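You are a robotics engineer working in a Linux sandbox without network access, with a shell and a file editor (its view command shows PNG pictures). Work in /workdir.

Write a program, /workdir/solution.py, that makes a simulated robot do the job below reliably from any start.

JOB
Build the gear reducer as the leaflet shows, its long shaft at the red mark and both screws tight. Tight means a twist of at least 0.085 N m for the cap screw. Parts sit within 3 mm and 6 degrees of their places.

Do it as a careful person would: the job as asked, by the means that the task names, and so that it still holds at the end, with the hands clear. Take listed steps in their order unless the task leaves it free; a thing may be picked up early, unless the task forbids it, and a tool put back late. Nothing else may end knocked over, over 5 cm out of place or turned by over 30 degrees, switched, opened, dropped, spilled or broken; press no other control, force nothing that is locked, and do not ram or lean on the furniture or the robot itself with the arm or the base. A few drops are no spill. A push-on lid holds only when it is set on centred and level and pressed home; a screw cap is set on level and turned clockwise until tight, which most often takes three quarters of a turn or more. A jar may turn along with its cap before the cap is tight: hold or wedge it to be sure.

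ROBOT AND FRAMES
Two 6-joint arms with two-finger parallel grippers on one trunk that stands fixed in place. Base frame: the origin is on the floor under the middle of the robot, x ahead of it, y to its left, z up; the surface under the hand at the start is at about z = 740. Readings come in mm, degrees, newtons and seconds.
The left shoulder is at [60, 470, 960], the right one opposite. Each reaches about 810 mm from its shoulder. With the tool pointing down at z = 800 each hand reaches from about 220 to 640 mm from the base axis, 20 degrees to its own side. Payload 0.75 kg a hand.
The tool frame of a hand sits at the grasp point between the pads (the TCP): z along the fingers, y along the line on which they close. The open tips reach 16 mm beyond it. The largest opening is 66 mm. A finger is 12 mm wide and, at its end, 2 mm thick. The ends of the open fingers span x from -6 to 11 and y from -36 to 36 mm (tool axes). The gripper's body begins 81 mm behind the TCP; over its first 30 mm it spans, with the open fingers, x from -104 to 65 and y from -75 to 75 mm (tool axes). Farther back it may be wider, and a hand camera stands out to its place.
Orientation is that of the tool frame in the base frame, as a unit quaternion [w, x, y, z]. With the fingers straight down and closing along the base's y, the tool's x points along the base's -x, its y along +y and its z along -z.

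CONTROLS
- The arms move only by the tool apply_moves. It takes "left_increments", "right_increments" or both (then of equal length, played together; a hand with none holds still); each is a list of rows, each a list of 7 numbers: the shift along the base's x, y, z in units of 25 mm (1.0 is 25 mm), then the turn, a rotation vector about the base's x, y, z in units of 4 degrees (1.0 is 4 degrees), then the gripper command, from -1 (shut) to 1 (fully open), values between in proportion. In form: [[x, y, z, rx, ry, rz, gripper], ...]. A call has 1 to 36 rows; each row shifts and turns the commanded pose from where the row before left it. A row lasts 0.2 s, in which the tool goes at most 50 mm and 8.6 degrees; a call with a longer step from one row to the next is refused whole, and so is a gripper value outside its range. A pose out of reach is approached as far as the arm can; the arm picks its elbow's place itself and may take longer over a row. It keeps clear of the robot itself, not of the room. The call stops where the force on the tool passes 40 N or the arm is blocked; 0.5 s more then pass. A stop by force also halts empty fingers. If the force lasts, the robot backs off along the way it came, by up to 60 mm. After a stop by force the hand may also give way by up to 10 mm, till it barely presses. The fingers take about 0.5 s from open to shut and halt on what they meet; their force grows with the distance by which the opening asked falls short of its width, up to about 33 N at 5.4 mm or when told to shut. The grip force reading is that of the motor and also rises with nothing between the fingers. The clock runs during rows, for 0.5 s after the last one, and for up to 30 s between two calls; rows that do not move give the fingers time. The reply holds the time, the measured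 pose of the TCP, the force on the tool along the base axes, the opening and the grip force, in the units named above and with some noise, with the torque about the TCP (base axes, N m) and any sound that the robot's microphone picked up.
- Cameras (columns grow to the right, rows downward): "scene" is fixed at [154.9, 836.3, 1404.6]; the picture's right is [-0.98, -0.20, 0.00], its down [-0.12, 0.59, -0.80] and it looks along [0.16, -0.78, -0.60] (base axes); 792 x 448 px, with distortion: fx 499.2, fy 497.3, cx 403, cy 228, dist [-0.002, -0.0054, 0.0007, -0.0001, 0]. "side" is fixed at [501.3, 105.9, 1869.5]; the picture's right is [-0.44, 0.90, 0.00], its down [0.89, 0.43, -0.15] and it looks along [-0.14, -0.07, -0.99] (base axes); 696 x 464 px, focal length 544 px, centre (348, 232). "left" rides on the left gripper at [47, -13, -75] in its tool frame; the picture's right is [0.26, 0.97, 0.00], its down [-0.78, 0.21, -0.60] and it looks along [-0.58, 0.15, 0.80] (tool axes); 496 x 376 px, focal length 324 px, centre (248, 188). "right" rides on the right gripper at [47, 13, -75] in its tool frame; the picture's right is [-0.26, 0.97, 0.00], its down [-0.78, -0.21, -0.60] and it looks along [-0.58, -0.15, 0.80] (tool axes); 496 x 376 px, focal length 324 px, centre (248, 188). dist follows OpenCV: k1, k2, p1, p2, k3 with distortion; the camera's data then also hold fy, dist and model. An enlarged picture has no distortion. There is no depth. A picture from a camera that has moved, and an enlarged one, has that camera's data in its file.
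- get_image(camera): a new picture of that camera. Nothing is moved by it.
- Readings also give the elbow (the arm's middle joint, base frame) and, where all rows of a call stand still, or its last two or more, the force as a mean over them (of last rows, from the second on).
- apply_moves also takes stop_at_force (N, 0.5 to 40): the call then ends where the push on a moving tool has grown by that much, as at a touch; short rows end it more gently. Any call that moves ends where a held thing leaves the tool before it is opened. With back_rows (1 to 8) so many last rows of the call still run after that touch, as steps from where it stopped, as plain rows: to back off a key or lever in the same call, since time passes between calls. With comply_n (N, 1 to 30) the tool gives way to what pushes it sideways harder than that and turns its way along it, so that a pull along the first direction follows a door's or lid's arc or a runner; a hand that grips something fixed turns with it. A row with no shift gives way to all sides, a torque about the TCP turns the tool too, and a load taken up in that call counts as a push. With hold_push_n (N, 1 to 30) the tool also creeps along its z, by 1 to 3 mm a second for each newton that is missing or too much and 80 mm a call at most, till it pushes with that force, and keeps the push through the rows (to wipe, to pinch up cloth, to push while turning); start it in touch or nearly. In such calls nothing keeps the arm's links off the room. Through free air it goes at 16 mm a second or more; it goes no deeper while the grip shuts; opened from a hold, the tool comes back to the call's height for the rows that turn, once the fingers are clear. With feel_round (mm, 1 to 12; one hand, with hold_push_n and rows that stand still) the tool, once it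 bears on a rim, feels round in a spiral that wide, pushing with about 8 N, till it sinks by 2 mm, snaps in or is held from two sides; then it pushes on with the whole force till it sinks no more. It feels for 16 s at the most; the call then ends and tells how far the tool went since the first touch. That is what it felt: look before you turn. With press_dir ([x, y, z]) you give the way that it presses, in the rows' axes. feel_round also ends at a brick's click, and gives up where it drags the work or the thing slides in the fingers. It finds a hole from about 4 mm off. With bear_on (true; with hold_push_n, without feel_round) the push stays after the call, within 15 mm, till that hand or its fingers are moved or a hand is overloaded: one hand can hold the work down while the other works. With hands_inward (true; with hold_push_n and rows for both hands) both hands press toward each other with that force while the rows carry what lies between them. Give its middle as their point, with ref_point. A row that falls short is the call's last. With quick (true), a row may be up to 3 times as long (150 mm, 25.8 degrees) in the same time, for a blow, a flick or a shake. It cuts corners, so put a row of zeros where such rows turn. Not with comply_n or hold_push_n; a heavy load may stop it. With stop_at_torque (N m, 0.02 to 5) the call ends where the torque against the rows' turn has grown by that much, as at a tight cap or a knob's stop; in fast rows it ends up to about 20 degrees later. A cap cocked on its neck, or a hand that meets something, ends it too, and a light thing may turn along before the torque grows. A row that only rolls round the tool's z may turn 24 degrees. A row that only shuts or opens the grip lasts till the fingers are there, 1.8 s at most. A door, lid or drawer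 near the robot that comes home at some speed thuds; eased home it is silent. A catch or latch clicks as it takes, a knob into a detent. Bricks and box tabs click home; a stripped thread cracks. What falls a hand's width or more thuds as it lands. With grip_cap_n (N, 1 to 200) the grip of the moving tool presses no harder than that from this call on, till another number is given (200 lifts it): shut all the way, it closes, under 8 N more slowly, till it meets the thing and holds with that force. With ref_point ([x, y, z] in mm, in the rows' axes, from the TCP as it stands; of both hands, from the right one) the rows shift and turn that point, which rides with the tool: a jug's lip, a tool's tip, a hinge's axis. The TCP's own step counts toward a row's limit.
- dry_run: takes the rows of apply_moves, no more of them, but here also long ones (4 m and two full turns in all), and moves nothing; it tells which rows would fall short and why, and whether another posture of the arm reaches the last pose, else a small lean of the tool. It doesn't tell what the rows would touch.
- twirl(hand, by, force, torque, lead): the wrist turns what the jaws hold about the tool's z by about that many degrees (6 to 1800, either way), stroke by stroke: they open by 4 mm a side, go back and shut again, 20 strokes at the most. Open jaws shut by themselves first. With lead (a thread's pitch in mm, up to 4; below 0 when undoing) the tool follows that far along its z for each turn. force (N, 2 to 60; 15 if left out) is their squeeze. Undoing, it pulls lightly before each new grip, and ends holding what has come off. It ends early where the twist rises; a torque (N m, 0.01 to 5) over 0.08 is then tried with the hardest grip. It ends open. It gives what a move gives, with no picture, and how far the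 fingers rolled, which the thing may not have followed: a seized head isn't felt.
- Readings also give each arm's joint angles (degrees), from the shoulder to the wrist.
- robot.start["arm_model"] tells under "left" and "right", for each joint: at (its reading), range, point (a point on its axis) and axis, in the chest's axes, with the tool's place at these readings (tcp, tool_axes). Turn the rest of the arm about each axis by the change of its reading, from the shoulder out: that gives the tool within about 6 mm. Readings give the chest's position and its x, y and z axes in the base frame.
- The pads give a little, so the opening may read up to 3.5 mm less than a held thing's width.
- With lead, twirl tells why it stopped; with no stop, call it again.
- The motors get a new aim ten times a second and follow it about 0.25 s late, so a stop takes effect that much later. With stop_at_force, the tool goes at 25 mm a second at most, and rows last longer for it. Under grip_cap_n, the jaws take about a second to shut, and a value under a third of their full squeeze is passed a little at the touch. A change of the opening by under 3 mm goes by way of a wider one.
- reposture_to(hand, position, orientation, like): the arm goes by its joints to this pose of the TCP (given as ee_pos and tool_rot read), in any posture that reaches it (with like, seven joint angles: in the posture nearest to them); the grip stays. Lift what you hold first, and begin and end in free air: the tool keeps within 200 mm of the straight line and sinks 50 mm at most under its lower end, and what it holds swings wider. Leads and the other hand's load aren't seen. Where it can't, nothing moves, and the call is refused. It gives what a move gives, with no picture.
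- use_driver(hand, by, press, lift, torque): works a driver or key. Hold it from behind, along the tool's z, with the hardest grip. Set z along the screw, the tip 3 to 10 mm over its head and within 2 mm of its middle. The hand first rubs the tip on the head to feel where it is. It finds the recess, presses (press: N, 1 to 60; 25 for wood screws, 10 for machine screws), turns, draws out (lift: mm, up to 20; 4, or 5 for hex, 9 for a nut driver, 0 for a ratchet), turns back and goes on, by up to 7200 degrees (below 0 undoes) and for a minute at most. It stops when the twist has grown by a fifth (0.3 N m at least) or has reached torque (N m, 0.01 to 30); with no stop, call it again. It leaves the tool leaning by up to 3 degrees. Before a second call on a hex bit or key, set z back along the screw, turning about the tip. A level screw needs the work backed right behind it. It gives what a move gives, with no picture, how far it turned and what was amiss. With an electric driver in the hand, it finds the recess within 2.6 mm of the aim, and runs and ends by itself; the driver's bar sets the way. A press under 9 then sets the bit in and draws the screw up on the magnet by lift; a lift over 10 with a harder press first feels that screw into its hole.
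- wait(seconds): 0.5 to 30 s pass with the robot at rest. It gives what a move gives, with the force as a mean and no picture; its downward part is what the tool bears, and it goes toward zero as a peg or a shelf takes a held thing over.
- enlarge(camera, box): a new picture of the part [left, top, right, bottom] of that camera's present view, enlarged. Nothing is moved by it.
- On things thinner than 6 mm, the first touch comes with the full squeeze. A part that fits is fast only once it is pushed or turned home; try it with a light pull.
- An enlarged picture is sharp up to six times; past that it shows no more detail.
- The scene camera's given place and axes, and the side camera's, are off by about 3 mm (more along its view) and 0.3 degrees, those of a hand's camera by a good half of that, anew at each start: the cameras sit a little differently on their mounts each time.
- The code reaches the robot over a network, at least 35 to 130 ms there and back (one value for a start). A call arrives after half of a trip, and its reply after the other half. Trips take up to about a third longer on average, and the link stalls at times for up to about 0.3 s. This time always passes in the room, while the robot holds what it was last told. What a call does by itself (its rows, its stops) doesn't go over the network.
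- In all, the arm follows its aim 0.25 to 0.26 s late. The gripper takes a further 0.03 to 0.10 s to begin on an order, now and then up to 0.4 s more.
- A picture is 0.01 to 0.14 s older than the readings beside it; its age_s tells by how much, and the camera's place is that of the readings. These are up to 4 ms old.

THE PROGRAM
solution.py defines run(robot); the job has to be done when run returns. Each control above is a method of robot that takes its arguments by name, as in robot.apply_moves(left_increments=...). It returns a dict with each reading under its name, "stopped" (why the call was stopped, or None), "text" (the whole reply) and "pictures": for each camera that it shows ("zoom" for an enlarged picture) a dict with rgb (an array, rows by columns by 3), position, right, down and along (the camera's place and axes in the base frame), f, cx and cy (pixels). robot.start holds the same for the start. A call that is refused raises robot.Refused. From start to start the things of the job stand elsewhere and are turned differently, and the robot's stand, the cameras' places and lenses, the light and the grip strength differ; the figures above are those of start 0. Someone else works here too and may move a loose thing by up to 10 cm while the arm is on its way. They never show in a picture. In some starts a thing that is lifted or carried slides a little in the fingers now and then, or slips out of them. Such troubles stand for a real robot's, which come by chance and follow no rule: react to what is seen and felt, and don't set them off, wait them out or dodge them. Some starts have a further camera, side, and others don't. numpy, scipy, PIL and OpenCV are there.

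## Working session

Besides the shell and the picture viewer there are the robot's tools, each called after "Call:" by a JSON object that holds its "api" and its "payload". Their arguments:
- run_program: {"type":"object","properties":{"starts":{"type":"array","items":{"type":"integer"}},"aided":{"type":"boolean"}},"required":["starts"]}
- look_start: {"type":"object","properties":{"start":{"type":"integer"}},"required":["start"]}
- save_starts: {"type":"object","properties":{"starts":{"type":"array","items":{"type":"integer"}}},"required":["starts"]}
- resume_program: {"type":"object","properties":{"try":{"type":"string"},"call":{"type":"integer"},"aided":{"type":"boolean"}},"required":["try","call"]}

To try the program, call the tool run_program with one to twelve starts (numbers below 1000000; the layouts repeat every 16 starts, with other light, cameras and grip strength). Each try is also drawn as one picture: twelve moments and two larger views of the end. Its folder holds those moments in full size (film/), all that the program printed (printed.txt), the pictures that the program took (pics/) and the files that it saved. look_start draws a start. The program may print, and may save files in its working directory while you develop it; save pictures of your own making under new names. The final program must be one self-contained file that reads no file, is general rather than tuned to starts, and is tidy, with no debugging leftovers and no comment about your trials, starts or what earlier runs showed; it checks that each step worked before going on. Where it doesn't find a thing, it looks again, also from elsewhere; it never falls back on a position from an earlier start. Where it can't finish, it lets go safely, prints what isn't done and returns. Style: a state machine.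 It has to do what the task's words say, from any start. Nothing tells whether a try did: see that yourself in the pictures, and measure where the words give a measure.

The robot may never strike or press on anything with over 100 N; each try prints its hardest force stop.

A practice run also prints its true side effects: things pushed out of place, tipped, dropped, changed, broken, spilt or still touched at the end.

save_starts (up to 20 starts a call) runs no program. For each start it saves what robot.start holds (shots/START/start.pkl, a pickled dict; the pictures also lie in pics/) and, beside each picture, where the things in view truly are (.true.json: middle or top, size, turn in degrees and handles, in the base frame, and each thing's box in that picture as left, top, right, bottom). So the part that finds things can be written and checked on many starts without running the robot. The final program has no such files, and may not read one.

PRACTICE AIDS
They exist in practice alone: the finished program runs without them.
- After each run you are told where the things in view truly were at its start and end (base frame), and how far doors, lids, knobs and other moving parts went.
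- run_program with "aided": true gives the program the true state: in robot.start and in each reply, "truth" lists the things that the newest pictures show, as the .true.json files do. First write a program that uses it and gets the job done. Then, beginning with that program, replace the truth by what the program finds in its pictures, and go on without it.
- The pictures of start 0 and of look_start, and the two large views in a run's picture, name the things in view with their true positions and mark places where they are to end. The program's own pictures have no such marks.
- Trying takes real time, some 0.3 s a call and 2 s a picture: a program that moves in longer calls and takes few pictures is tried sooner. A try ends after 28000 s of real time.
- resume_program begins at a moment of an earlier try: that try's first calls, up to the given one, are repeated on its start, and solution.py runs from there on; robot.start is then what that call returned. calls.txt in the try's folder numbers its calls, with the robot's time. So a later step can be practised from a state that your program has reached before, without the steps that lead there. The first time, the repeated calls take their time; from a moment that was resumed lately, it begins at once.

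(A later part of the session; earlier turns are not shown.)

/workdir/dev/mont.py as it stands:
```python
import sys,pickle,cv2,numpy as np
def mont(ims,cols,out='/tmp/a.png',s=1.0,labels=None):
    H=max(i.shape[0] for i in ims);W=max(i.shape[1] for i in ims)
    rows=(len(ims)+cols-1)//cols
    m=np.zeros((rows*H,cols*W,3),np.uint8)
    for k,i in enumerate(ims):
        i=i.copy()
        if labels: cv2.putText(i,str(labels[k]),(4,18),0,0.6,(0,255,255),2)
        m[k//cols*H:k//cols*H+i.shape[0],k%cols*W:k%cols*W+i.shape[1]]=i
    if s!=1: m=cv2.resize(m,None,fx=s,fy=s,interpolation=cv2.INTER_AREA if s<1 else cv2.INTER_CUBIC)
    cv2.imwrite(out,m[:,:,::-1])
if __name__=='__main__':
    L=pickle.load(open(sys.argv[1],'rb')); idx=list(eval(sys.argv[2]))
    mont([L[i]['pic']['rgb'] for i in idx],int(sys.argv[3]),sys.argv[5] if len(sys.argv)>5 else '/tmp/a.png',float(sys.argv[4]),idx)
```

```bash
cd /workdir; cat src/50_bench.py src/60_plan.py; cat dev/test_calib.py dev/test_skill.py
```

```text
# ---------------------------------------------------------------- what is known of the bench, and moving over it

DOWN = np.diag([-1.0, 1.0, -1.0])
TABLE = 740.0  # about; the calibration finds it
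LOOSELY = (6, 6, 90, 60, 60, 40)  # how far a fit may turn (degrees) and shift (mm) from its guess
STANDING = (0.5, 0.5, 90, 20, 20, 1.0)
ERROR_SPREAD = np.array([1.5] * 3 + [2.5] * 3 + [0.2] * 3 + [1.5] * 3 + [0.5, 0.5, 0.1, 5, 5, 2])  # of Arm.errors


def hand_pose(point, heading, pitch, lean=0.0):
    """The tool with its pinch at the point, its camera looking toward heading and its fingers pitched that way."""
    R = rot(2, heading) @ rot(0, lean) @ rot(1, -np.asarray(pitch)) @ DOWN
    return pose(R, point - R @ PINCH)


def grid(*axes):
    return [axis.ravel() for axis in np.meshgrid(*axes, indexing="ij")]


class Bench:
    def __init__(self, robot):
        self.robot = robot
        self.arms = [Arm(robot, "left"), Arm(robot, "right")]
        self.table = TABLE
        self.reducer = None
        self.things = []  # all that is known to stand on the table, the reducer included
        self.sightings, self.fingers = [], {}

    def bodies(self, without=()):
        return [body for thing in self.things if thing not in without for body in thing.bodies()]

    def bearing_of(self, arm, point):
        return np.degrees(np.arctan2(point[1] - arm.shoulder[1], point[0] - arm.shoulder[0]))

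    # ---- looking

    def look(self, arm, points=None):
        """A picture from the arm's camera, enlarged round the points if there are any."""
        if points is None:
            picture = self.robot.get_image(camera=arm.side)["pictures"][arm.side]
        else:
            whole = View(self.robot.start["pictures"][arm.side], arm.tool() @ arm.lens())
            pixels = np.clip(whole.pixels(points), 0, whole.size)
            half = whole.size * np.clip(((pixels.max(0) - pixels.min(0)) / whole.size).max(), 1 / 6, 1) / 2
            middle = np.clip((pixels.max(0) + pixels.min(0)) / 2, half, whole.size - half)
            box = np.r_[middle - half, middle + half].round(1).tolist()
            picture = self.robot.enlarge(camera=arm.side, box=box)["pictures"]["zoom"]
        joints = arm.inverse(camera_pose(picture) @ inv(arm.mount))
        tool = arm.at(joints)
        view = View(picture, tool @ arm.lens(), finger_bodies(tool, arm.opening()))
        view.tool, view.joints = tool, joints
        return view

    def outline(self, thing, margin):
        corners = np.vstack([carry(T, solid.corners) for T, solid in thing.bodies()])
        return np.vstack([corners + step for step in np.c_[margin * unit([0, 90, 180, 270]), np.zeros(4)]])

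    def note_sighting(self, arm, view, match, level=None):
        """Keeps a match for the calibration: of the base where it stood at first, or of anything at a known level."""
        slack = [0.12, 0.12, 0.12, 0.6, 0.6, 0.6] if level is None else [0.15, 0.15, 99, 999, 999, 0.6]
        covariance = inv(match.information + 1e-4 * np.eye(6)) + np.diag(slack) ** 2
        self.sightings.append((self.arms.index(arm), view.joints, inv(view.T) @ match.pose,
                               inv(np.linalg.cholesky(covariance)), np.nan if level is None else level))

    def note_fingers(self, arm, picture):
        """Measures, in a whole picture, where the camera sits with respect to the open fingers."""
        match = fit(View(picture, arm.mount), Fingers(), np.eye(4), (0.15, 0.15, 0.15, 2, 2, 2), 4)
        if match.quality > 0.8:
            covariance = inv(match.information + 1e-4 * np.eye(6)) + np.diag([0.1, 0.1, 0.1, 0.15, 0.15, 0.15]) ** 2
            self.fingers[arm] = inv(arm.mount) @ match.pose, inv(np.linalg.cholesky(covariance))
            arm.errors[6:12] = to_twist(inv(arm.mount) @ inv(match.pose) @ arm.mount)

    def calibrate(self):
        """Finds the joints' zeros, the cameras' seats and the table's height from all sightings; gives the base's pose."""
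        sides, joints, seen, weights, levels = (np.array(column) for column in zip(*self.sightings))
        fixed = np.isnan(levels)

        def places(x):
            found = np.zeros_like(seen)
            for k, arm in enumerate(self.arms):
                arm.errors, own = x[18 * k:18 * k + 18], sides == k
                found[own] = arm.at(joints[own]) @ arm.lens() @ seen[own]
            return found

        def misses(x):
            found = places(x)
            ought = upright(np.c_[found[:, :2, 3], x[38] + levels], yaw_of(found))
            ought[fixed] = upright(x[36:39], x[39])
            seats = [weight @ to_twist(arm.lens() @ fingers) for arm, (fingers, weight) in self.fingers.items()]
            return np.r_[x[:36] / np.tile(ERROR_SPREAD, 2), (x[38] - TABLE) / 2,
                         (weights @ to_twist(inv(ought) @ found)[..., None]).ravel(), np.ravel(seats)]

        x = np.concatenate([arm.errors for arm in self.arms])
        first = places(x)[0]
        x = least_squares(misses, np.r_[x, first[:2, 3], self.table, yaw_of(first)], loss="soft_l1", f_scale=2.0).x
        places(x)
        self.table = x[38]
        if len(sides) >= 12: say("calibrated", len(sides), x[:18], x[18:36], x[36:], np.sqrt(np.mean(misses(x)[37:] ** 2)))  #dev
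        return upright(x[36:39], x[39])

    # ---- moving

    def clearance(self, tools, points, without=(), limit=40.0):
        """For each tool pose, how near the points (tool frame) come to the table or to a thing."""
        world = carry(tools, points)
        nearest = np.minimum(world[..., 2] - self.table, limit)
        for T, solid in self.bodies(without):
            corners = carry(T, solid.corners)
            near = ((world > corners.min(0) - limit) & (world < corners.max(0) + limit)).all(-1)
            nearest[near] = np.minimum(nearest[near], solid.depth(carry(inv(T), world[near])))
        return nearest.min(-1)

    def moving_points(self, arm):
        points = hand_points(max(arm.opening(), arm.grip))
        if arm.load:
            points = np.vstack([points] + [carry(arm.in_hand, solid.corners * [k, 1, 1])
                                           for solid in arm.load.shape.solids for k in np.linspace(0, 1, 8)])
        return points

    def travel(self, arm, goal):
        """Takes the tool to the goal, in an arch as high as it takes to pass over the things."""
        start, end = arm.joints(arm.tool()), arm.joints(goal)
        share = np.linspace(0, 1, 25)[:, None]
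        level = arm.at(start + (end - start) * share)
        points = self.moving_points(arm)
        ends = self.clearance(level[[0, -1]], points)
        along = np.r_[0, np.cumsum(norm(np.diff(level[:, :3, 3], axis=0), axis=1))]
        wanted = np.minimum(25, np.minimum(ends[0] - 1 + along / 3, ends[1] - 1 + (along[-1] - along) / 3))
        options = []
        for top in self.table + np.arange(0, 300, 25):
            tools = level.copy()
            tools[:, 2, 3] = np.maximum(tools[:, 2, 3], top)
            path = arm.joints(tools)
            path[:, 2] = np.maximum(path[:, 2], min(start[2], end[2], 24))
            spare = (self.clearance(arm.at(path), points) - wanted).min()
            options.append((min(spare, 0), -top, path))
            if spare >= 0:
                break
        path = max(options, key=lambda option: option[:2])[2]
        rise, fall = (np.linspace(a, b, 5) for a, b in ((start, path[0]), (path[-1], end)))
        stopped = arm.follow(np.vstack([rise[1:], path[1:], fall[1:]]), 25.0 if arm.load else 35.0)
        if stopped or max(o[0] for o in options) < -2: say("travel", arm.side, goal[:3, 3], max(o[:2] for o in options), stopped or "")  #dev
        if stopped:
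            raise Setback("the %s hand was stopped on its way" % arm.side)

    def park(self, arm):
        """Takes the arm out to its own side, high over the table."""
        goal = hand_pose(np.r_[arm.shoulder[0] + 300, arm.shoulder[1] * 1.1, self.table + 240], 0, 0)
        if norm(arm.tool()[:3, 3] - goal[:3, 3]) > 40:
            self.travel(arm, goal)

    def make_way_for(self, arm):
        for other in self.arms:
            if other is not arm:
                self.park(other)

    def viewpoints(self, arm, point, distances, pitches, turns, leans=(0,), room=30.0):
        """The tool poses, of those asked for, from which the camera sees the point over the fingers and the hand is free."""
        distance, pitch, turn, lean = grid(distances, pitches, turns, leans)
        tools = hand_pose(np.zeros(3), self.bearing_of(arm, point) + turn, pitch, lean)
        sight = arm.mount[:3, 3] + (arm.mount[:3, :3] @ [0, -0.25, 0.97]) * distance[:, None]
        tools[:, :3, 3] = point - (tools[:, :3, :3] @ sight[..., None])[..., 0]
        tools = tools[arm.ease(tools) > 5]
        return tools[self.clearance(tools, self.moving_points(arm), limit=room + 1) > room]


# ---------------------------------------------------------------- the leaflet's steps, and how to hold things for them

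class Step:
    """A shape's place on the base, and the height at which it first meets what it goes onto or into."""

    def __init__(self, shape, along, level, entry, yaw=0.0):
        self.shape, self.place, self.entry = shape, upright([along, 0, level], yaw), entry - level


def leaflet():
    first, middle, last = Base.seats
    housings = list(zip((BLUE_HOUSING, GREEN_HOUSING, BLUE_HOUSING), Base.seats))
    foot, lower, upper = 24.8, 43.8, 65.8
    short, long = foot + SHORT_SHAFT.height, foot + LONG_SHAFT.height
    return ([Step(shape, x, Base.plate, 18, 90) for shape, x in housings]
            + [Step(BEARING, x, 28.8, Base.plate + shape.height) for shape, x in housings]
            + [Step(shape, x, foot, 40.8) for shape, x in zip((LONG_SHAFT, SHORT_SHAFT, STEPPED_SHAFT), Base.seats)]
            + [Step(SMALL_GEAR, first, lower, long), Step(LARGE_GEAR, middle, lower, short),
               Step(SMALL_GEAR, middle, upper, short), Step(LARGE_GEAR, last, upper, short), Step(BAR, 0, Base.height, long)]
            + [Step(SCREW, x, 102 - SCREW.shank, 102) for x in Base.posts] + [Step(WHEEL, first, 105.8, long)])


PITCHES, HEADINGS = np.arange(0, 56, 5.0), np.arange(0, 360, 10.0)
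GAP, RELEASE_GAP = 8.0, 4.0  # between each open finger and the thing


def hand_on(shape, T, heading, pitch):
    """The tool on a thing at T; the heading counts from the thing's own turn."""
    return T @ hand_pose(np.array([0, 0, shape.pinch]), heading, pitch)


def grip_costs(bench, arm, shape, T, rise, points, without=()):
    """How awkward it is to have the hand on a thing at T, and up to rise above it, by pitch (rows) and heading."""
    pitch, heading = grid(PITCHES, HEADINGS)
    tools = hand_on(shape, T, heading, pitch)
    ease = np.minimum(arm.ease(tools), arm.ease(shift(z=rise) @ tools))
    usable = (ease > 0) & ((heading % 180 == 0) | (shape is not BAR))
    costs = np.full(len(tools), np.inf)
    if usable.any():
        room = bench.clearance(tools[usable], points, without, 12)
        askew = wrap(heading + yaw_of(T) - bench.bearing_of(arm, T[:3, 3]))[usable]
        costs[usable] = np.where(room < 1.5, np.inf, (pitch[usable] / 25) ** 2 + (askew / 80) ** 2
                                 + np.maximum(0, 2 - ease[usable] / 10) ** 2 + np.maximum(0, 3 - room / 3) ** 2 / 2)
    return costs.reshape(len(PITCHES), len(HEADINGS))


class Leg:
    """One arm takes a thing from one pose to another, at one pitch."""

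    def __init__(self, arm, shape, taking, putting, turns_freely):
        if turns_freely:
            total = taking[:, :, None] + putting[:, None, :]
        else:
            total = np.where((HEADINGS[:, None] - HEADINGS) % 180 == 0, taking[:, :, None] + putting[:, None, :], np.inf)
        row, take, put = np.unravel_index(total.argmin(), total.shape)
        self.arm, self.cost = arm, total.min()
        self.pitch, self.take, self.put = PITCHES[row], HEADINGS[take], HEADINGS[put]

def truth_things(robot,bench):
    names={'ball bearing':BEARING,'long shaft':LONG_SHAFT,'short shaft':SHORT_SHAFT,'stepped shaft':STEPPED_SHAFT,'small gear':SMALL_GEAR,'large gear':LARGE_GEAR,'bridge bar':BAR,'hand wheel':WHEEL}
    T=robot.start['truth'];T=T['things'] if isinstance(T,dict) else T
    for t in T:
        s=Assembly() if t['name']=='reducer base' else names.get(t['name']) or (BLUE_HOUSING if t['size'][2]>21 else GREEN_HOUSING)
        th=Thing(s,upright([*t['centre'][:2],t['foot_top_z'][0]],t['yaw']));bench.things.append(th)
        if t['name']=='reducer base': bench.reducer=th
def spread_out(arm,tools,count):
    q=arm.joints(tools)*[2,2,2,1,1,.6];chosen=[int(np.argmax(tools[:,2,3]))]
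    while len(chosen)<min(count,len(q)):
        chosen.append(int(np.argmax(np.min(norm(q[:,None]-q[chosen],axis=2),axis=1))))
    order=[chosen.pop(0)]
    while chosen:
        k=min(chosen,key=lambda k:norm(q[k]-q[order[-1]]));chosen.remove(k);order.append(k)
    return tools[order]
def calibrate_all(b,count=7):
    for arm in b.arms: b.note_fingers(arm,b.robot.start['pictures'][arm.side]);say('seat',arm.errors[6:12]);b.park(arm)
    for arm in b.arms:
        b.make_way_for(arm)
        tools=b.viewpoints(arm,b.reducer.pose[:3,3]+[0,0,30],(250,320,400),(-10,5,20,35),(-40,-20,0,20,40),(-15,0,15),40)
        tools=tools[tools[:,2,3]>b.table+170]
        for k,T in enumerate(spread_out(arm,tools,count)):
            b.travel(arm,T)
            v=b.look(arm,b.outline(b.reducer,40 if k==0 else 10))
            m=fit(v,BASE,b.reducer.pose,LOOSELY,60 if k==0 else 20,(-6,-3,0,3,6) if k==0 else (0,))
            for _ in range(2): m=fit(v,BASE,m.pose,LOOSELY)
            pass
            if m.quality>.5: b.note_sighting(arm,v,m);b.reducer.pose=b.calibrate()

def hold(b,arm,thing,heading,pitch):
    s=thing.shape;b.make_way_for(arm);arm.grip=min(s.width+2*GAP,66)
    up=shift(z=s.height-s.pinch+25)
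    b.travel(arm,up@hand_on(s,thing.pose,heading,pitch))
    v=b.look(arm,b.outline(thing,14));others=b.bodies([thing])
    m=fit(v,s,thing.pose,STANDING,14,np.arange(-4,4.1,2) if s.period>100 else s.turns()-s.period/2,others)
    if norm(m.pose[:2,3]-thing.pose[:2,3])>6:
        thing.pose=upright([*m.pose[:2,3],thing.pose[2,3]],yaw_of(thing.pose));b.travel(arm,up@hand_on(s,thing.pose,heading,pitch));v=b.look(arm,b.outline(thing,14))
        m=fit(v,s,thing.pose,STANDING,5,np.arange(-4,4.1,2) if s.period>100 else s.turns()-s.period/2,others)
    say('inspect',s.name,m.quality,m.count,to_twist(inv(thing.pose)@m.pose),show(s.name,v,(s,m.pose,others)))
    old=thing.pose;thing.pose=upright([*m.pose[:2,3],old[2,3]],yaw_of(m.pose))
    if s.period<100: heading+=yaw_of(old)-yaw_of(thing.pose)
    G=hand_on(s,thing.pose,heading,pitch)
    arm.settle(shift(z=s.height-s.pinch+8)@G,2.5);arm.line(G,10);e=to_twist(inv(G)@arm.tool());arm.settle(G,1.2);e2=to_twist(inv(G)@arm.tool())
    before=arm.tool();arm.set_grip(0)
    say('grasp',e[3:],e2,'open',arm.opening(),to_twist(inv(before)@arm.tool()))
    H=inv(arm.tool())@thing.pose;H[1,3]-=carry(H,[[0,0,s.pinch]])[0,1]
    arm.load,arm.in_hand=thing,H;b.things.remove(thing)
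    r=arm.line(shift(z=12)@arm.tool(),4);r=r or arm.line(shift(z=22 if s is not SCREW else 30)@arm.tool(),10);say('lifted',arm.opening(),arm.force(),r)
def sight(b,arm,step):
    s=arm.load.shape;R=b.reducer;A=R.shape
    held=Thing(s,arm.tool()@arm.in_hand)
    v=b.look(arm,np.vstack([b.outline(held,25 if s is not SCREW else 8),b.outline(Thing(s,R.pose@step.place@shift(z=step.entry*(s is SCREW))),25 if s is not SCREW else 12)]))
    m=fit(v,s,v.tool@arm.in_hand,(3,3,3,2,2,1.5),3,pivot=s.pinch);m=fit(v,s,m.pose,(3,3,3,2,2,1.5),0,pivot=s.pinch) if s is SCREW else m
    H=inv(v.tool)@m.pose;d=to_twist(inv(arm.in_hand)@H)
    if m.quality>.4: arm.in_hand=H
    others=Thing(s,v.tool@arm.in_hand).bodies()
    n=fit(v,A,R.pose,(.3,.3,1,3,3,1),4,others=others)
    say('sight held',m.quality,m.count,d,'base',n.quality,n.count,to_twist(inv(R.pose)@n.pose),show('align',v,(s,m.pose,()),(A,n.pose,others)))
    if n.quality>.4 and n.count>25: R.pose=upright([*n.pose[:2,3],R.pose[2,3]],yaw_of(n.pose))
    step.off=np.zeros(3)
    tg={SCREW:BAR,WHEEL:LONG_SHAFT}.get(s)
    if tg:
        t=[t for t in A.things if t.shape is tg][0];oth=others+[(R.pose@T,so) for k in A.things if k is not t for T,so in k.bodies()]
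        k=fit(v,tg,R.pose@t.pose,(.3,.3,.5,2,2,.7),2,others=oth);pt=inv(t.pose)@step.place@shift(z=step.entry)
        d=(inv(R.pose)@k.pose@pt)[:3,3]-(step.place@shift(z=step.entry))[:3,3];say('target',k.quality,k.count,d,show('target',v,(tg,k.pose,oth)))
        if k.quality>.5: step.off=d*[1,1,0]
def put(b,arm,step,heading,pitch):
    s=step.shape;R=b.reducer
    want=hand_on(s,R.pose@step.place,heading,pitch)
    def goal():
        P=R.pose@step.place;turn=yaw_of(inv(P)@want@inv(arm.in_hand))
        return P@spin(180*np.round(turn/180) if s.period==180 else turn)@inv(arm.in_hand)
    b.travel(arm,shift(z=step.entry+20)@goal());sight(b,arm,step)
    G=goal()
    def where(): return to_twist(inv(G@arm.in_hand)@arm.tool()@arm.in_hand)
    arm.line(shift(z=step.entry+9)@G,8);e=where();arm.line(shift(z=step.entry+4)@G,4);e1=where();arm.settle(shift(z=step.entry+3)@G,.8)
    say('above',e[3:],e1[3:],where(),'entry',step.entry)
    z=step.entry
    while True:
        z=max(z-7,-3);r=arm.line(shift(z=z)@G,3,free=False);say('  down to',z,where(),arm.force(),r or '')
        if z<=-3 or where()[5]>z+5: break
    if where()[5]>1.5:
        arm.reply=b.robot.apply_moves(**{arm.side+'_increments':[[0]*6+[-1]]*3},hold_push_n=6,feel_round=3,press_dir=[0,0,-1]);arm.forget_command()
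        say('felt',where(),arm.reply['text'][:400])
    T=arm.tool()@arm.in_hand;arm.set_grip(s.width+2*RELEASE_GAP);arm.load=None
    r=arm.line(shift(z=8)@arm.tool(),4);arm.grip=min(66,s.width+2*GAP);arm.line(shift(z=step.entry+25)@G,10)
    t=Thing(s,R.pose@upright(step.place[:3,3],yaw_of(inv(R.pose)@T)));v=b.look(arm,b.outline(t,30));others=b.bodies()
    m=fit(v,s,t.pose,(3,3,5,3,3,5),3,others=others);n=fit(v,R.shape,R.pose,(.3,.3,1,3,3,1),2,others=t.bodies())
    say('check',m.quality,m.count,to_twist(inv(n.pose@step.place)@m.pose),n.quality,n.count,show('check',v,(s,m.pose,others),(R.shape,n.pose,t.bodies())))
    t.pose=inv(R.pose)@t.pose;R.shape.things.append(t)
def do(b,step):
    s=step.shape;best=[]
    for t in b.things:
        if t.shape is s:
            for arm in b.arms:
                leg=Leg(arm,s,grip_costs(b,arm,s,t.pose,40,hand_points(s.width+2*GAP),[t]),grip_costs(b,arm,s,b.reducer.pose@step.place,step.entry+20,hand_points(s.width+2*RELEASE_GAP,False)),s.period!=180)
                best.append((leg.cost,leg,t))
    c,leg,t=min(best,key=lambda x:x[0]);say('=====',s.name,leg.arm.side,c,leg.pitch,leg.take,leg.put,b.robot_t())
    hold(b,leg.arm,t,leg.take,leg.pitch);put(b,leg.arm,step,leg.put,leg.pitch)
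def setup(robot):
    b=Bench(robot);truth_things(robot,b);T0=b.reducer.pose.copy();calibrate_all(b,6)
    b.robot_t=lambda:max(a.reply['t'] for a in b.arms)
    for t in b.things:
        if t is not b.reducer: t.pose=b.reducer.pose@inv(T0)@t.pose
    return b
def run(robot):
    b=setup(robot)
    try:
        for step in leaflet()[:9]: do(b,step)
    finally: pickle.dump(dict(moves=MOVES),open('log.pkl','wb'))
```

```bash
cd /workdir; cat dev/test_rest.py dev/stub.py dev/lib.py dev/ov.py dev/mk.sh
```

```text
import os,json
def leaflet():
    first, middle, last = Base.seats
    housings = list(zip((BLUE_HOUSING, GREEN_HOUSING, BLUE_HOUSING), Base.seats))
    foot, lower, upper = 24., 43., 65.
    short, long = foot + SHORT_SHAFT.height, foot + LONG_SHAFT.height
    S=([Step(shape, x, 14, 18, 90) for shape, x in housings]
            + [Step(BEARING, x, 28, 14 + shape.height) for shape, x in housings]
            + [Step(shape, x, foot, 40) for shape, x in zip((LONG_SHAFT, SHORT_SHAFT, STEPPED_SHAFT), Base.seats)]
            + [Step(SMALL_GEAR, first, lower, long), Step(LARGE_GEAR, middle, lower, short),
               Step(SMALL_GEAR, middle, upper, short), Step(LARGE_GEAR, last, upper, short), Step(BAR, 0, Base.height, long)]
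            + [Step(SCREW, x, 102-SCREW.shank, 102) for x in Base.posts] + [Step(WHEEL, first, 105, long)])
    for s in S: s.catches=[(s.entry,'xy')]
    S[9].catches+=[(short-lower,'xy'),(91-lower,'hex')];S[10].catches+=[(91-lower,'hex'),(10,'teeth')]
    S[11].catches+=[(91-upper,'hex')];S[12].catches+=[(91-upper,'hex'),(10,'teeth')];S[13].catches+=[(short-92,'xy')];S[14].catches+=[(SCREW.shank-10,'xy')];S[15].catches+=[(SCREW.shank-10,'xy')];S[16].catches=[(S[16].entry,'wheel')]
    return S
def snap(b,arm,tag,pts):
    v=b.look(arm,pts);return show(tag,v)
def tr(b,name):
    T=b.robot.last.get('truth',[]);T=T['things'] if isinstance(T,dict) else T
    return [(t['centre'],t['yaw'],t['tilt']) for t in T if t['name'].split()[-1]==name.split()[-1] and abs(t['centre'][0]-397)<25 and -90<t['centre'][1]<190]
def put(b,arm,step,heading,pitch,mode):
    s=step.shape;R=b.reducer
    want=hand_on(s,R.pose@step.place,heading,pitch)
    def goal():
        P=R.pose@pose(p=getattr(step,'off',np.zeros(3)))@step.place;turn=yaw_of(inv(P)@want@inv(arm.in_hand))
        return P@spin(180*np.round(turn/180) if s.period==180 else turn)
    back=unit(yaw_of(want@pose(DOWN)))*{WHEEL:-22,BLUE_HOUSING:-10,GREEN_HOUSING:-10}.get(s,0)
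    b.travel(arm,shift(*back,step.entry+20)@goal()@inv(arm.in_hand));sight(b,arm,step)
    if s is SCREW:
        say(snap(b,arm,'screw',b.outline(Thing(s,arm.tool()@arm.in_hand),6)));sc=b.robot.start['pictures']['scene'];u=View(sc,camera_pose(sc)).pixels([arm.tool()[:3,3]-[0,0,35]])[0]
        u=np.clip(u,[61,35],[730,412]);b.robot.enlarge(camera='scene',box=[int(k) for k in np.r_[u-[60,34],u+[60,34]]])
    P=goal();G=lambda z,a=0,e=(0,0):P@upright([*e,z],a)@inv(arm.in_hand)
    def where(): return to_twist(inv(P)@arm.tool()@arm.in_hand)
    box=lambda:b.outline(Thing(s,arm.tool()@arm.in_hand),25)
    a=0;off=np.zeros(2);ok=True
    for level,kind in step.catches:
        deep=min(4,level-1.5) if s is not WHEEL else 4
        passed=lambda:where()[5]<level-min(2.5,level/2)
        if kind=='xy': tries=[(0,0,0),(0,0,0)]+[(*(1.1*unit(k)),0) for k in (0,180,90,270,45,225,135,315)]
        elif kind=='hex': tries=[(0,0,-14*k) for k in range(9)]
        elif kind=='teeth': tries=[(0,0,2.2*k) for k in range(9)]
        else: tries=[(0,0,-9*k) for k in range(14)]
        (level==step.entry and norm(back) and arm.line(G(level+12),10));arm.line(G(level+3,a,off),7)
        for k,(dx,dy,da) in enumerate(tries):
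            e=off+[dx,dy]
            if k==1 and mode=='roll' and kind!='xy':
                ref=(arm.tool()@arm.in_hand)[:3,3]-arm.tool()[:3,3]
                arm.reply=b.robot.apply_moves(**{arm.side+'_increments':[[0,0,0,0,0,-1.5 if kind!='teeth' else -.4,-1]]*9},hold_push_n=3,press_dir=[0,0,-1],ref_point=ref.tolist());arm.forget_command()
                w=where();say('rolled',w,arm.reply['text'].split('chest axes')[-1][60:300],snap(b,arm,'rolled',box()),tr(b,'shaft'))
                if passed(): da=w[2]-a;break
            if k: arm.line(G(level+3,where()[2],e),4)
            arm.settle(G(level+2,a+da,e),.7 if kind in('xy','wheel') else 1.5);w0=where()
            r=arm.line(G(level-deep-1,a+da,e),2,free=False);say(' ',kind,level,'try',k,w0,'->',where(),arm.force(),r or '')
            bias=np.zeros(2)
            for _ in range(3 if kind in('xy','wheel') else 0):
                if passed() or norm(where()[3:5]-e)<.3: break
                bias-=np.clip(where()[3:5]-e,-2,2);arm.line(G(level-deep-1,a+da,e+bias),2,free=False);say('     slide',bias,where(),arm.force())
            if passed(): break
            if k==0 and kind!='xy': say('blocked',snap(b,arm,'blocked',box()),tr(b,'shaft'))
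        else: ok=False;say('FAILED',snap(b,arm,'failed',box()));break
        a+=da;off=(off+[dx,dy]+where()[3:5])/2 if k else off
    if ok and s is SCREW:
        for z in (12,8,4):
            arm.line(G(z,a,off),2,free=False);say('  in',z,where(),arm.force())
            if where()[5]>z+2: break
    elif ok:
        if where()[5]>10: arm.line(G(4,a,off),6,free=False);say('  near',where(),arm.force())
        arm.line(G(-2.5,a,off),3,free=False);say('  home',where(),arm.force())
    T=arm.tool()@arm.in_hand
    if s is SCREW and ok: tighten(b,arm,step,P,pitch,mode);arm.load=None
    else: arm.set_grip(s.width+2*RELEASE_GAP);arm.load=None
    r=arm.line(shift(z=8)@arm.tool(),4);arm.grip=min(66,s.width+2*GAP);arm.line(shift(z=min(step.entry,25)+17)@arm.tool(),10)
    t=Thing(s,R.pose@upright(step.place[:3,3],yaw_of(inv(R.pose)@T)));v=b.look(arm,b.outline(t,30));others=b.bodies()
    m=fit(v,s,t.pose,(1,1,5,1,1,5) if s is not SCREW else (1,1,1,1,1,20),2,others=others);n=fit(v,R.shape,R.pose,(.3,.3,1,3,3,1),2,others=t.bodies())
    say('check',m.quality,m.count,to_twist(inv(n.pose@step.place)@m.pose),n.quality,n.count,show('check',v,(s,m.pose,others),(R.shape,n.pose,t.bodies())),tr(b,s.name))
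    t.pose=inv(R.pose)@t.pose;R.shape.things.append(t)
    arm.line(shift(z=max(step.entry-20,5))@arm.tool(),15)
def tighten(b,arm,step,P,pitch,mode):
    head=(arm.tool()@arm.in_hand@shift(z=SCREW.shank+3))[:3,3];head[:2]=P[:2,3];top=lambda:head+box_points(-14,14,-14,14,-14,14,28)
    say('head level',head[2]-b.table,snap(b,arm,'start',top()));arm.set_grip(19);arm.load=None
    h=yaw_of(arm.tool()@pose(DOWN));R=b.reducer;bar=[t for t in R.shape.things if t.shape is BAR][0]
    def see(tag):
        v=b.look(arm,top());oth=Thing(BAR,R.pose@bar.pose).bodies();g=upright(head-[0,0,SCREW.shank+3])
        m=max((fit(v,SCREW,g@shift(z=dz),(1,1,1,1.5,1.5,3),1.5,others=oth,pivot=SCREW.shank) for dz in(-4,0,3)),key=lambda m:m.quality);p=carry(m.pose,[[0,0,SCREW.shank+3]])[0]
        say('   seen',m.quality,m.count,p[:2]-P[:2,3],'level',p[2]-b.table,show(tag,v,(SCREW,m.pose,oth)))
        if m.quality>.5: head[:]=p;head[2]=max(head[2],b.table+105)
    see('free')
    if b.n==2: pitch=30;b.travel(arm,hand_pose(head+[0,0,15],b.bearing_of(arm,head),30));h=b.bearing_of(arm,head);see('pitched')
    if b.n in (0,3):
        for k in range(5):
            arm.settle(hand_pose(head,h,0)@shift(x=2.5),.8)
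            arm.reply=b.robot.twirl(hand=arm.side,by=720,lead=1.0,torque=0.12,force=20);arm.forget_command();arm.grip=arm.opening()
            txt=arm.reply['text'];say('twirl',arm.reply['t'],carry(arm.tool(),[[0,0,14]])[0]-head,arm.opening(),arm.reply['stopped'],txt.split('chest axes')[-1][55:600].replace('\n',' | '))
            arm.set_grip(19);h=yaw_of(arm.tool()@pose(DOWN));see('twirl')
        return
    H=np.arange(-180,180,5.)+b.bearing_of(arm,head)
    tools=hand_pose(head-[0,0,5],H,pitch);good=(arm.ease(tools)>3)&(arm.ease(shift(z=8)@tools)>3)&(b.clearance(shift(z=6)@tools,hand_points(20,False))>1)
    now=int(np.argmin(abs(wrap(H-h))));lo=hi=now
    while lo>0 and good[lo-1] and now-lo<24: lo-=1
    while hi<len(H)-1 and good[hi+1] and hi-now<24: hi+=1
    say('range',H[lo],H[now],H[hi],'pitch',pitch)
    h=H[now];total=0;k=0
    while k<(16 if pitch<12 else 24):
        arm.settle(hand_pose(head,h,pitch),1.2);at=lambda:carry(arm.tool(),[PINCH])[0]-head;w=at();arm.set_grip(0)
        hs=np.linspace(h,H[lo],12)[1:];dz=(h-hs)/360
        r=arm.follow(arm.joints(hand_pose(np.c_[0*hs+head[0],0*hs+head[1],np.maximum(head[2]-dz-.7,b.table+105)],hs,pitch)),45,8,free=False);total+=h-H[lo]
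        say('stroke',k,total,w,at(),arm.opening(),arm.force(),arm.reply[arm.side+'_moment'],r or '',arm.reply['text'].split('chest axes')[-1][55:300].strip())
        arm.set_grip(19);hs=np.linspace(H[lo],H[hi],12)[1:];arm.follow(arm.joints(hand_pose(head+[0,0,1],hs,pitch)),45,8);h=H[hi]
        see('stroke %d'%k);k+=1
def do2(b,step,mode):
    s=step.shape;best=[]
    for t in b.things:
        if t.shape is s:
            for arm in b.arms:
                leg=Leg(arm,s,grip_costs(b,arm,s,t.pose,40,hand_points(s.width+2*GAP),[t]),grip_costs(b,arm,s,b.reducer.pose@step.place,step.entry+20,hand_points(s.width+2*RELEASE_GAP,False)),s.period!=180)
                best.append((leg.cost,leg,t))
    c,leg,t=min(best,key=lambda x:x[0]);say('=====',s.name,leg.arm.side,c,leg.pitch,leg.take,leg.put,b.robot.calls,b.robot.t)
    if c==np.inf: return
    hold(b,leg.arm,t,leg.take,leg.pitch);put(b,leg.arm,step,leg.put,leg.pitch,mode)
def run(robot):
    print(os.getcwd());n=int(os.getcwd().split('start')[-1])//16
    robot=Counted(robot);b=Bench(robot);truth_things(robot,b);T0=b.reducer.pose.copy()
    b.things+=[Thing(SCREW,upright([522,-157,749])),Thing(SCREW,upright([534,-189,749])),Thing(Fixture('driver',20,[cylinder(5,0,60),cylinder(18,60,130)]),upright([551,-238,740])),Thing(Fixture('block',70,[block(-65,65,-29,29,0,30)]),upright([536,-198,740],-70))]
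    calibrate_all(b,6)
    for t in b.things:
        if t is not b.reducer: t.pose=b.reducer.pose@inv(T0)@t.pose
    S=leaflet();b.n=n
    for step in S:
        try: do2(b,step,('roll','lift')[n%2])
        except Exception:
            import traceback;traceback.print_exc()
            if step.shape is not SCREW: raise
    for a in b.arms: b.park(a)
"""kinematic stub: catches crashes only"""
import sys,pickle,os,json,numpy as np
sys.path.insert(0,'/workdir');n=int(sys.argv[1]);os.makedirs(f'/tmp/x_start{n}',exist_ok=True);os.chdir(f'/tmp/x_start{n}')
import solution as S
from scipy.spatial.transform import Rotation as Ro
s0=pickle.load(open(f'/workdir/shots/{n%32}/start.pkl','rb'));s0['truth']=json.load(open(f'/workdir/shots/0/pics/000_side.true.json'))
class R:
    start=s0;Refused=ValueError
    def __init__(s): s.A={k:S.Arm(s,k) for k in('left','right')};s.T={k:a.read() for k,a in s.A.items()};s.o=dict(left=66,right=66);s.t=0
    def rep(s,**k):
        r=dict(s0);r['t']=s.t
        for a,T in s.T.items():
            x,y,z,w=Ro.from_matrix(T[:3,:3]).as_quat();r[a+'_tool_rot']=[w,x,y,z];r[a+'_ee_pos']=T[:3,3].tolist();r[a+'_opening']=s.o[a]
        r.update(k);return r
    def apply_moves(s,**k):
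        for a,arm in s.A.items():
            for row in k.get(a+'_increments',[]):
                row=np.array(row);assert np.linalg.norm(row[:3])<=2 and np.linalg.norm(row[3:6])<=2.15 and abs(row[6])<=1,row
                C=arm.command;arm.command=S.pose(Ro.from_rotvec(row[3:6]*4,degrees=True).as_matrix()@C[:3,:3],C[:3,3]+25*row[:3]);s.o[a]=33*(row[6]+1);s.t+=.2
                q=arm.inverse(arm.command);q0=arm.inverse(s.T[a]);sag,f=arm.slack(q0);sag,f=arm.slack(q-sag);s.T[a]=arm.forward(np.clip(q0,q-sag-f,q-sag+f))
        s.t+=.6;return s.rep()
    def twirl(s,**k): return s.rep()
    def enlarge(s,camera,box):
        if camera=='scene': return s.rep()
        C=s.T[camera]@s.A[camera].mount;p=dict(s0['pictures'][camera]);p.update(position=C[:3,3],right=C[:3,0],down=C[:3,1],along=C[:3,2]);return s.rep(pictures={'zoom':p})
S.fit=lambda v,m,g,*a,**k:S.Match(g,.9,99,np.eye(6))
S.show=lambda *a:''
S.run(R())
import sys,pickle,glob,json,time; sys.path.insert(0,'/workdir/dev')
for f in sorted(glob.glob('/workdir/src/*.py')): exec(compile(open(f).read(),f,'exec'))
from mont import mont
np.set_printoptions(suppress=True,precision=2,linewidth=170)
def overlay(v,model,T,others=(),s=1.0,im=None,gamma=.8):
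    if im is None: im=cv2.resize((255*(v.rgb/255)**gamma).astype(np.uint8),None,fx=s,fy=s,interpolation=cv2.INTER_CUBIC)
    E=visible_edges(v,model,T,list(others))
    if len(E)==0: return im
    L=inv(v.T)@T;scale=v.focal/carry(L,E[:,:3])[:,2].mean();noise=np.hypot(.45,.1*scale)
    f,n,c=v.search(L,E,max(2,.4*model.grain*scale));U=v.project(carry(L,E[:,:3]));good=(abs(((f-U)*n).sum(1))<2*noise)&(c>5)
    for u,g in zip((U+.5)*s-.5,good): cv2.circle(im,tuple(np.round(u*8).astype(int)),9,(0,255,255) if g else (255,0,255),-1,cv2.LINE_AA,3)
    return im
def run_pics(folder):
    out=[]
    for f in sorted(glob.glob(f'/workdir/runs/{folder}/pics/*.png')):
        d=json.load(open(f[:-4]+'.json'));d['rgb']=cv2.imread(f)[:,:,::-1].copy();d['file']=f;out.append(d)
    return out
def shapefit(V,Ts,make,p,fixed=(),reaches=(3,2,2),tilt=10):
    keys=[k for k in p if k not in fixed];x=np.r_[[p[k] for k in keys],np.zeros(6*len(V))];p0=x[:len(keys)].copy();T00=list(Ts)
    for reach in reaches:
        M=[]
        for v,T in zip(V,Ts):
            eye=inv(T)[:3,3];E,bodies=make(p,eye);m,n,c=v.search(T,E,reach);W=v.T@T
            M.append((m,n,unhidden(E[:,:3],eye,bodies,-.45)&unhidden(carry(W,E[:,:3]),v.T[:3,3],v.screens,1)&(c>8)&v.inside(m),eye))
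        def f(x):
            q={**p,**dict(zip(keys,x))};o=[(x[:len(keys)]-p0)*.3]
            for i,(v,T,(m,n,ok,eye)) in enumerate(zip(V,T00,M)):
                y=x[len(keys)+6*i:][:6];E=make(q,eye)[0]
                o+=[((v.project(carry(T@from_twist(y),E[ok,:3]))-m[ok])*n[ok]).sum(1),y/[tilt,tilt,10,10,10,10]]
            return np.concatenate(o)
        from scipy.sparse import lil_matrix
        N=[M[i][2].sum()+6 for i in range(len(V))];S=lil_matrix((len(keys)+sum(N),len(x)));S[:,:len(keys)]=1;r0=len(keys)
        for i,n in enumerate(N): S[r0:r0+n,len(keys)+6*i:len(keys)+6*i+6]=1;r0+=n
        from scipy.optimize._numdiff import approx_derivative,group_columns
        g=group_columns(S)
        r=least_squares(f,x,lambda x:approx_derivative(f,x,method='2-point',sparsity=(S,g)).toarray(),loss='cauchy',f_scale=reach/5,max_nfev=6);x=r.x
        p={**p,**dict(zip(keys,x))};Ts=[T@from_twist(x[len(keys)+6*i:][:6]) for i,T in enumerate(T00)]
    print({k:round(float(x),2) for k,x in p.items()},'med',np.median(abs(r.fun)).round(2))
    return p,Ts
def scatter(X,Y,C,title,w=320,h=240,big=None):
    im=np.full((h,w,3),255,np.uint8);x0,x1,y0,y1=min(X),max(X)+1e-6,min(Y),max(Y)+1e-6
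    px=lambda x,y:(int(30+(x-x0)/(x1-x0)*(w-40)),int(h-20-(y-y0)/(y1-y0)*(h-45)))
    st=[s for s in(.05,.1,.2,.5,1,2,5,10,20,50,100) if (y1-y0)/s<9][0]
    for y in np.arange(np.ceil(y0/st),y1/st)*st: cv2.line(im,px(x0,y),px(x1,y),(215,215,215));cv2.putText(im,'%g'%round(y,2),(0,px(x0,y)[1]+4),0,.33,(0,0,0))
    for k,(x,y,c) in enumerate(zip(X,Y,C)): cv2.circle(im,px(x,y),4 if big is not None and big[k] else 2,{1:(220,0,0),-1:(0,0,220),0:(130,130,130)}[int(c)],1 if big is not None and big[k] else -1)
    cv2.putText(im,f'{title} x {x0:.2f}..{x1:.2f}',(30,14),0,.45,(0,0,0));return im
import sys,cv2,glob;sys.path.insert(0,'/workdir/dev')
from mont import mont
run=glob.glob('/workdir/runs/'+sys.argv[1].replace(':','*_start'))[0];idx=list(eval(sys.argv[2]))
ims=[cv2.imread(f'{run}/o{i:03d}.jpg') for i in idx];ims=[i[:,:,::-1] for i in ims if i is not None]
mont(ims,int(sys.argv[3]) if len(sys.argv)>3 else 3,'/tmp/a.png',float(sys.argv[4]) if len(sys.argv)>4 else 1.0)
#!/bin/bash
# usage: dev/mk.sh test_file [max src number]   -> solution.py = src + test
cd /workdir; python3 - "$@" <<'P'
import sys,glob
parts=[open(f).read() for f in sorted(glob.glob('src/*.py'))]
if len(sys.argv)>1: parts+=[open(f).read() for f in sys.argv[1:]]
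open('solution.py','w').write(''.join(parts))
P
python3 -m py_compile solution.py
```

```bash
cd /workdir; ls runs/017_start0 | head -100 | tr '\n' ' '; ls runs/017_start0/pics | tail -30 | tr '\n' ' '; python3 dev/ov.py 017:0 "range(54,70)" 4 0.8
```

```text
calls.txt film film.png o001.jpg o002.jpg o003.jpg o004.jpg o005.jpg o006.jpg o007.jpg o008.jpg o009.jpg o010.jpg o011.jpg o012.jpg o013.jpg o014.jpg o015.jpg o016.jpg o017.jpg o018.jpg o019.jpg o020.jpg o021.jpg o022.jpg o023.jpg o024.jpg o025.jpg o026.jpg o027.jpg o028.jpg o029.jpg o030.jpg o031.jpg o032.jpg o033.jpg o034.jpg o035.jpg o036.jpg o037.jpg o038.jpg o039.jpg o040.jpg o041.jpg o042.jpg o043.jpg o044.jpg o045.jpg o046.jpg o047.jpg o048.jpg o049.jpg o050.jpg o051.jpg o052.jpg o053.jpg o054.jpg o055.jpg o056.jpg o057.jpg o058.jpg o059.jpg o060.jpg o061.jpg o062.jpg o063.jpg o064.jpg o065.jpg o066.jpg o067.jpg o068.jpg o069.jpg pics printed.txt solution.py 602_zoom.json 602_zoom.png 610_zoom.json 610_zoom.png 611_zoom.json 611_zoom.png 612_zoom.json 612_zoom.png 629_zoom.json 629_zoom.png 631_zoom.json 631_zoom.png 638_zoom.json 638_zoom.png 644_zoom.json 644_zoom.png 650_zoom.json 650_zoom.png 657_zoom.json 657_zoom.png 663_zoom.json 663_zoom.png 666_zoom.json 666_zoom.png 669_zoom.json 669_zoom.png 676_zoom.json 676_zoom.png 688_zoom.json 688_zoom.png 
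```

View /tmp/a.png

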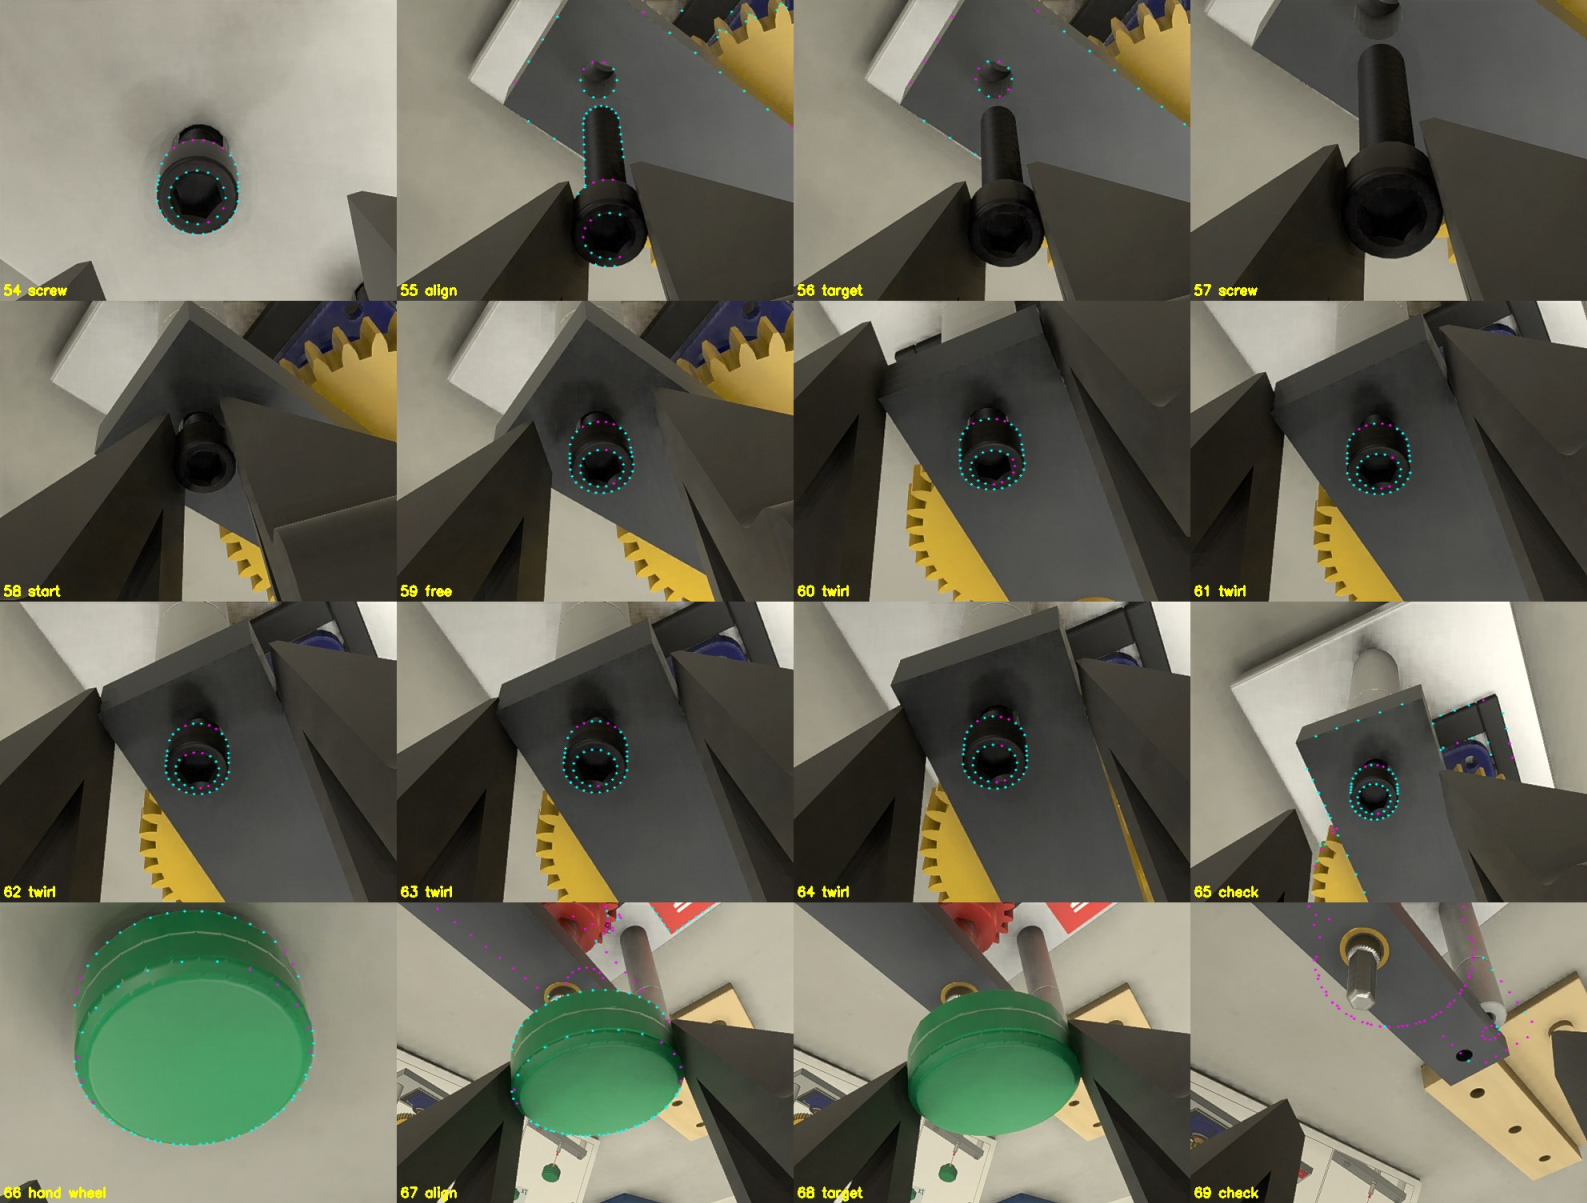

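```bash
cd /workdir; grep -n "===== screw" -A42 runs/017_start0/printed.txt | cut -c1-420 | head -70
```

```text
235:===== screw left inf 0.0 0.0 0.0 544 981.0
236:===== screw right 0.49 0.0 60.0 140.0 544 981.0
237-inspect screw 0.83 38 [-0.19  0.13 -0.    0.29  0.3  -1.19] [o54]
238-grasp [-0.05 -1.53 -1.08] [-0.45  0.07  0.15  0.16  0.21  0.11] open 8.2 [ 0.17 -0.3  -0.   -1.22 -0.09 -0.17]
239-lifted 8.2 [ 0.4 -0.2 -3. ] None
240-sight held 0.83 35 [-3.28  0.18 -0.    0.94 -0.48 -0.5 ] base 0.79 26 [-0.49  0.08 -0.9   0.89  0.26  2.88] [o55]
241-target 0.57 13 [0.33 1.14 1.84] [o56]
242-[o57]
243-  xy 30.0 try 0 [-0.05  0.03  0.11  0.14 -0.03 32.36] -> [ 0.18 -0.08  0.12  0.25 -0.32 24.61] [0.8 0.9 0.8] 
244-  xy 20.0 try 0 [ 0.11  0.01  0.12  0.42  0.47 23.82] -> [ 0.93 -0.53  0.01  2.32  3.57 23.41] [ 2.3  2.8 15.3] 
245-     slide [-2. -2.] [ 1.16 -0.65  0.05  1.79  2.85 23.29] [ 3.   3.7 13.4]
246-     slide [-3.79 -4.  ] [ 0.64 -0.32  0.18 -3.64 -2.8  19.85] [3.3 3.5 0. ]
247-     slide [-1.79 -2.  ] [-0.2   0.07  0.03 -3.62 -3.56 14.53] [-0.5 -0.6  2.1]
248-  in 12 [-0.43  0.19  0.03 -2.49 -2.21 10.54] [-3.5 -3.8 -0.4]
249-  in 8 [-0.56  0.38  0.04 -2.22 -1.33  6.65] [-4.  -3.8  2.1]
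250-  in 4 [ 0.05  0.11  0.3  -1.7   0.27  4.36] [0.4 0.4 7.9]
251-head level 109.36 [o58]
252-   seen 0.87 40 [-1.13  1.62] level 109.76 [o59]
253-twirl 1121.3 [ -0.08 -10.18 -15.47] 65.9 the twist at the wrist rose to the torque asked for ingers rolled: 150.0 | strokes: 4 | stopped: the twist at the wrist rose to the torque asked for
254-   seen 0.83 38 [-1.63  2.03] level 109.84 [o60]
255-twirl 1144.2 [ 2.31 -5.57 -9.76] 65.5 the twist at the wrist rose to the torque asked for ingers rolled: 0.0 | strokes: 2 | stopped: the twist at the wrist rose to the torque asked for
256-   seen 0.85 39 [-0.38  1.86] level 109.99 [o61]
257-twirl 1166.7 [ 0.94 -2.65 -8.7 ] 66.0 the twist at the wrist rose to the torque asked for ingers rolled: 0.0 | strokes: 2 | stopped: the twist at the wrist rose to the torque asked for
258-   seen 0.83 38 [-0.11  1.96] level 110.2 [o62]
259-twirl 1189.0 [ 1.2  -1.11 -8.51] 66.2 the twist at the wrist rose to the torque asked for ingers rolled: 0.0 | strokes: 2 | stopped: the twist at the wrist rose to the torque asked for
260-   seen 0.89 41 [-0.12  2.05] level 110.38 [o63]
261-twirl 1211.2 [-0.04  0.64 -7.7 ] 65.8 the twist at the wrist rose to the torque asked for ingers rolled: 0.0 | strokes: 2 | stopped: the twist at the wrist rose to the torque asked for
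262-   seen 0.87 40 [-0.21  1.78] level 109.8 [o64]
263-check 0.97 31 [ 0.07  0.24 84.79 -2.16  1.7   1.28] 0.77 30 [o65] []
264-===== hand wheel right 2.99 25.0 310.0 150.0 610 1218.4
265-inspect hand wheel 0.83 60 [-0.73 -0.06 -0.   -0.64 -4.04 -0.35] [o66]
266-grasp [ 0.17 -0.17  0.5 ] [ 0.07  0.08 -0.19  0.17 -0.17  0.5 ] open 40.9 [-0.16 -0.09  0.19 -0.45 -0.66  0.08]
267-lifted 40.9 [ 0.3  0.5 -2.7] None
268-sight held 0.89 57 [-2.83 -0.95  0.    1.14 -2.02  0.32] base 0.35 18 [ 0.08 -0.23 -0.51 -1.04  0.49 -0.  ] [o67]
269-target 0.0 0 [ 0. -0.  0.] [o68]
270-  wheel 17.0 try 0 [-0.23  0.02 -0.02 -0.97 -0.3  20.79] -> [ 0.02  0.03 -0.14 -0.17 -0.33  9.08] [2.2 2.8 2. ] 
271-  home [-0.89 -0.84 -0.25  2.36 -2.52  8.77] [4.8 7.4 4.2]
272-check 0.04 2 [   0.55   -0.33 -154.74   -0.85    0.21   -4.3 ] 0.23 6 [o69] []
```

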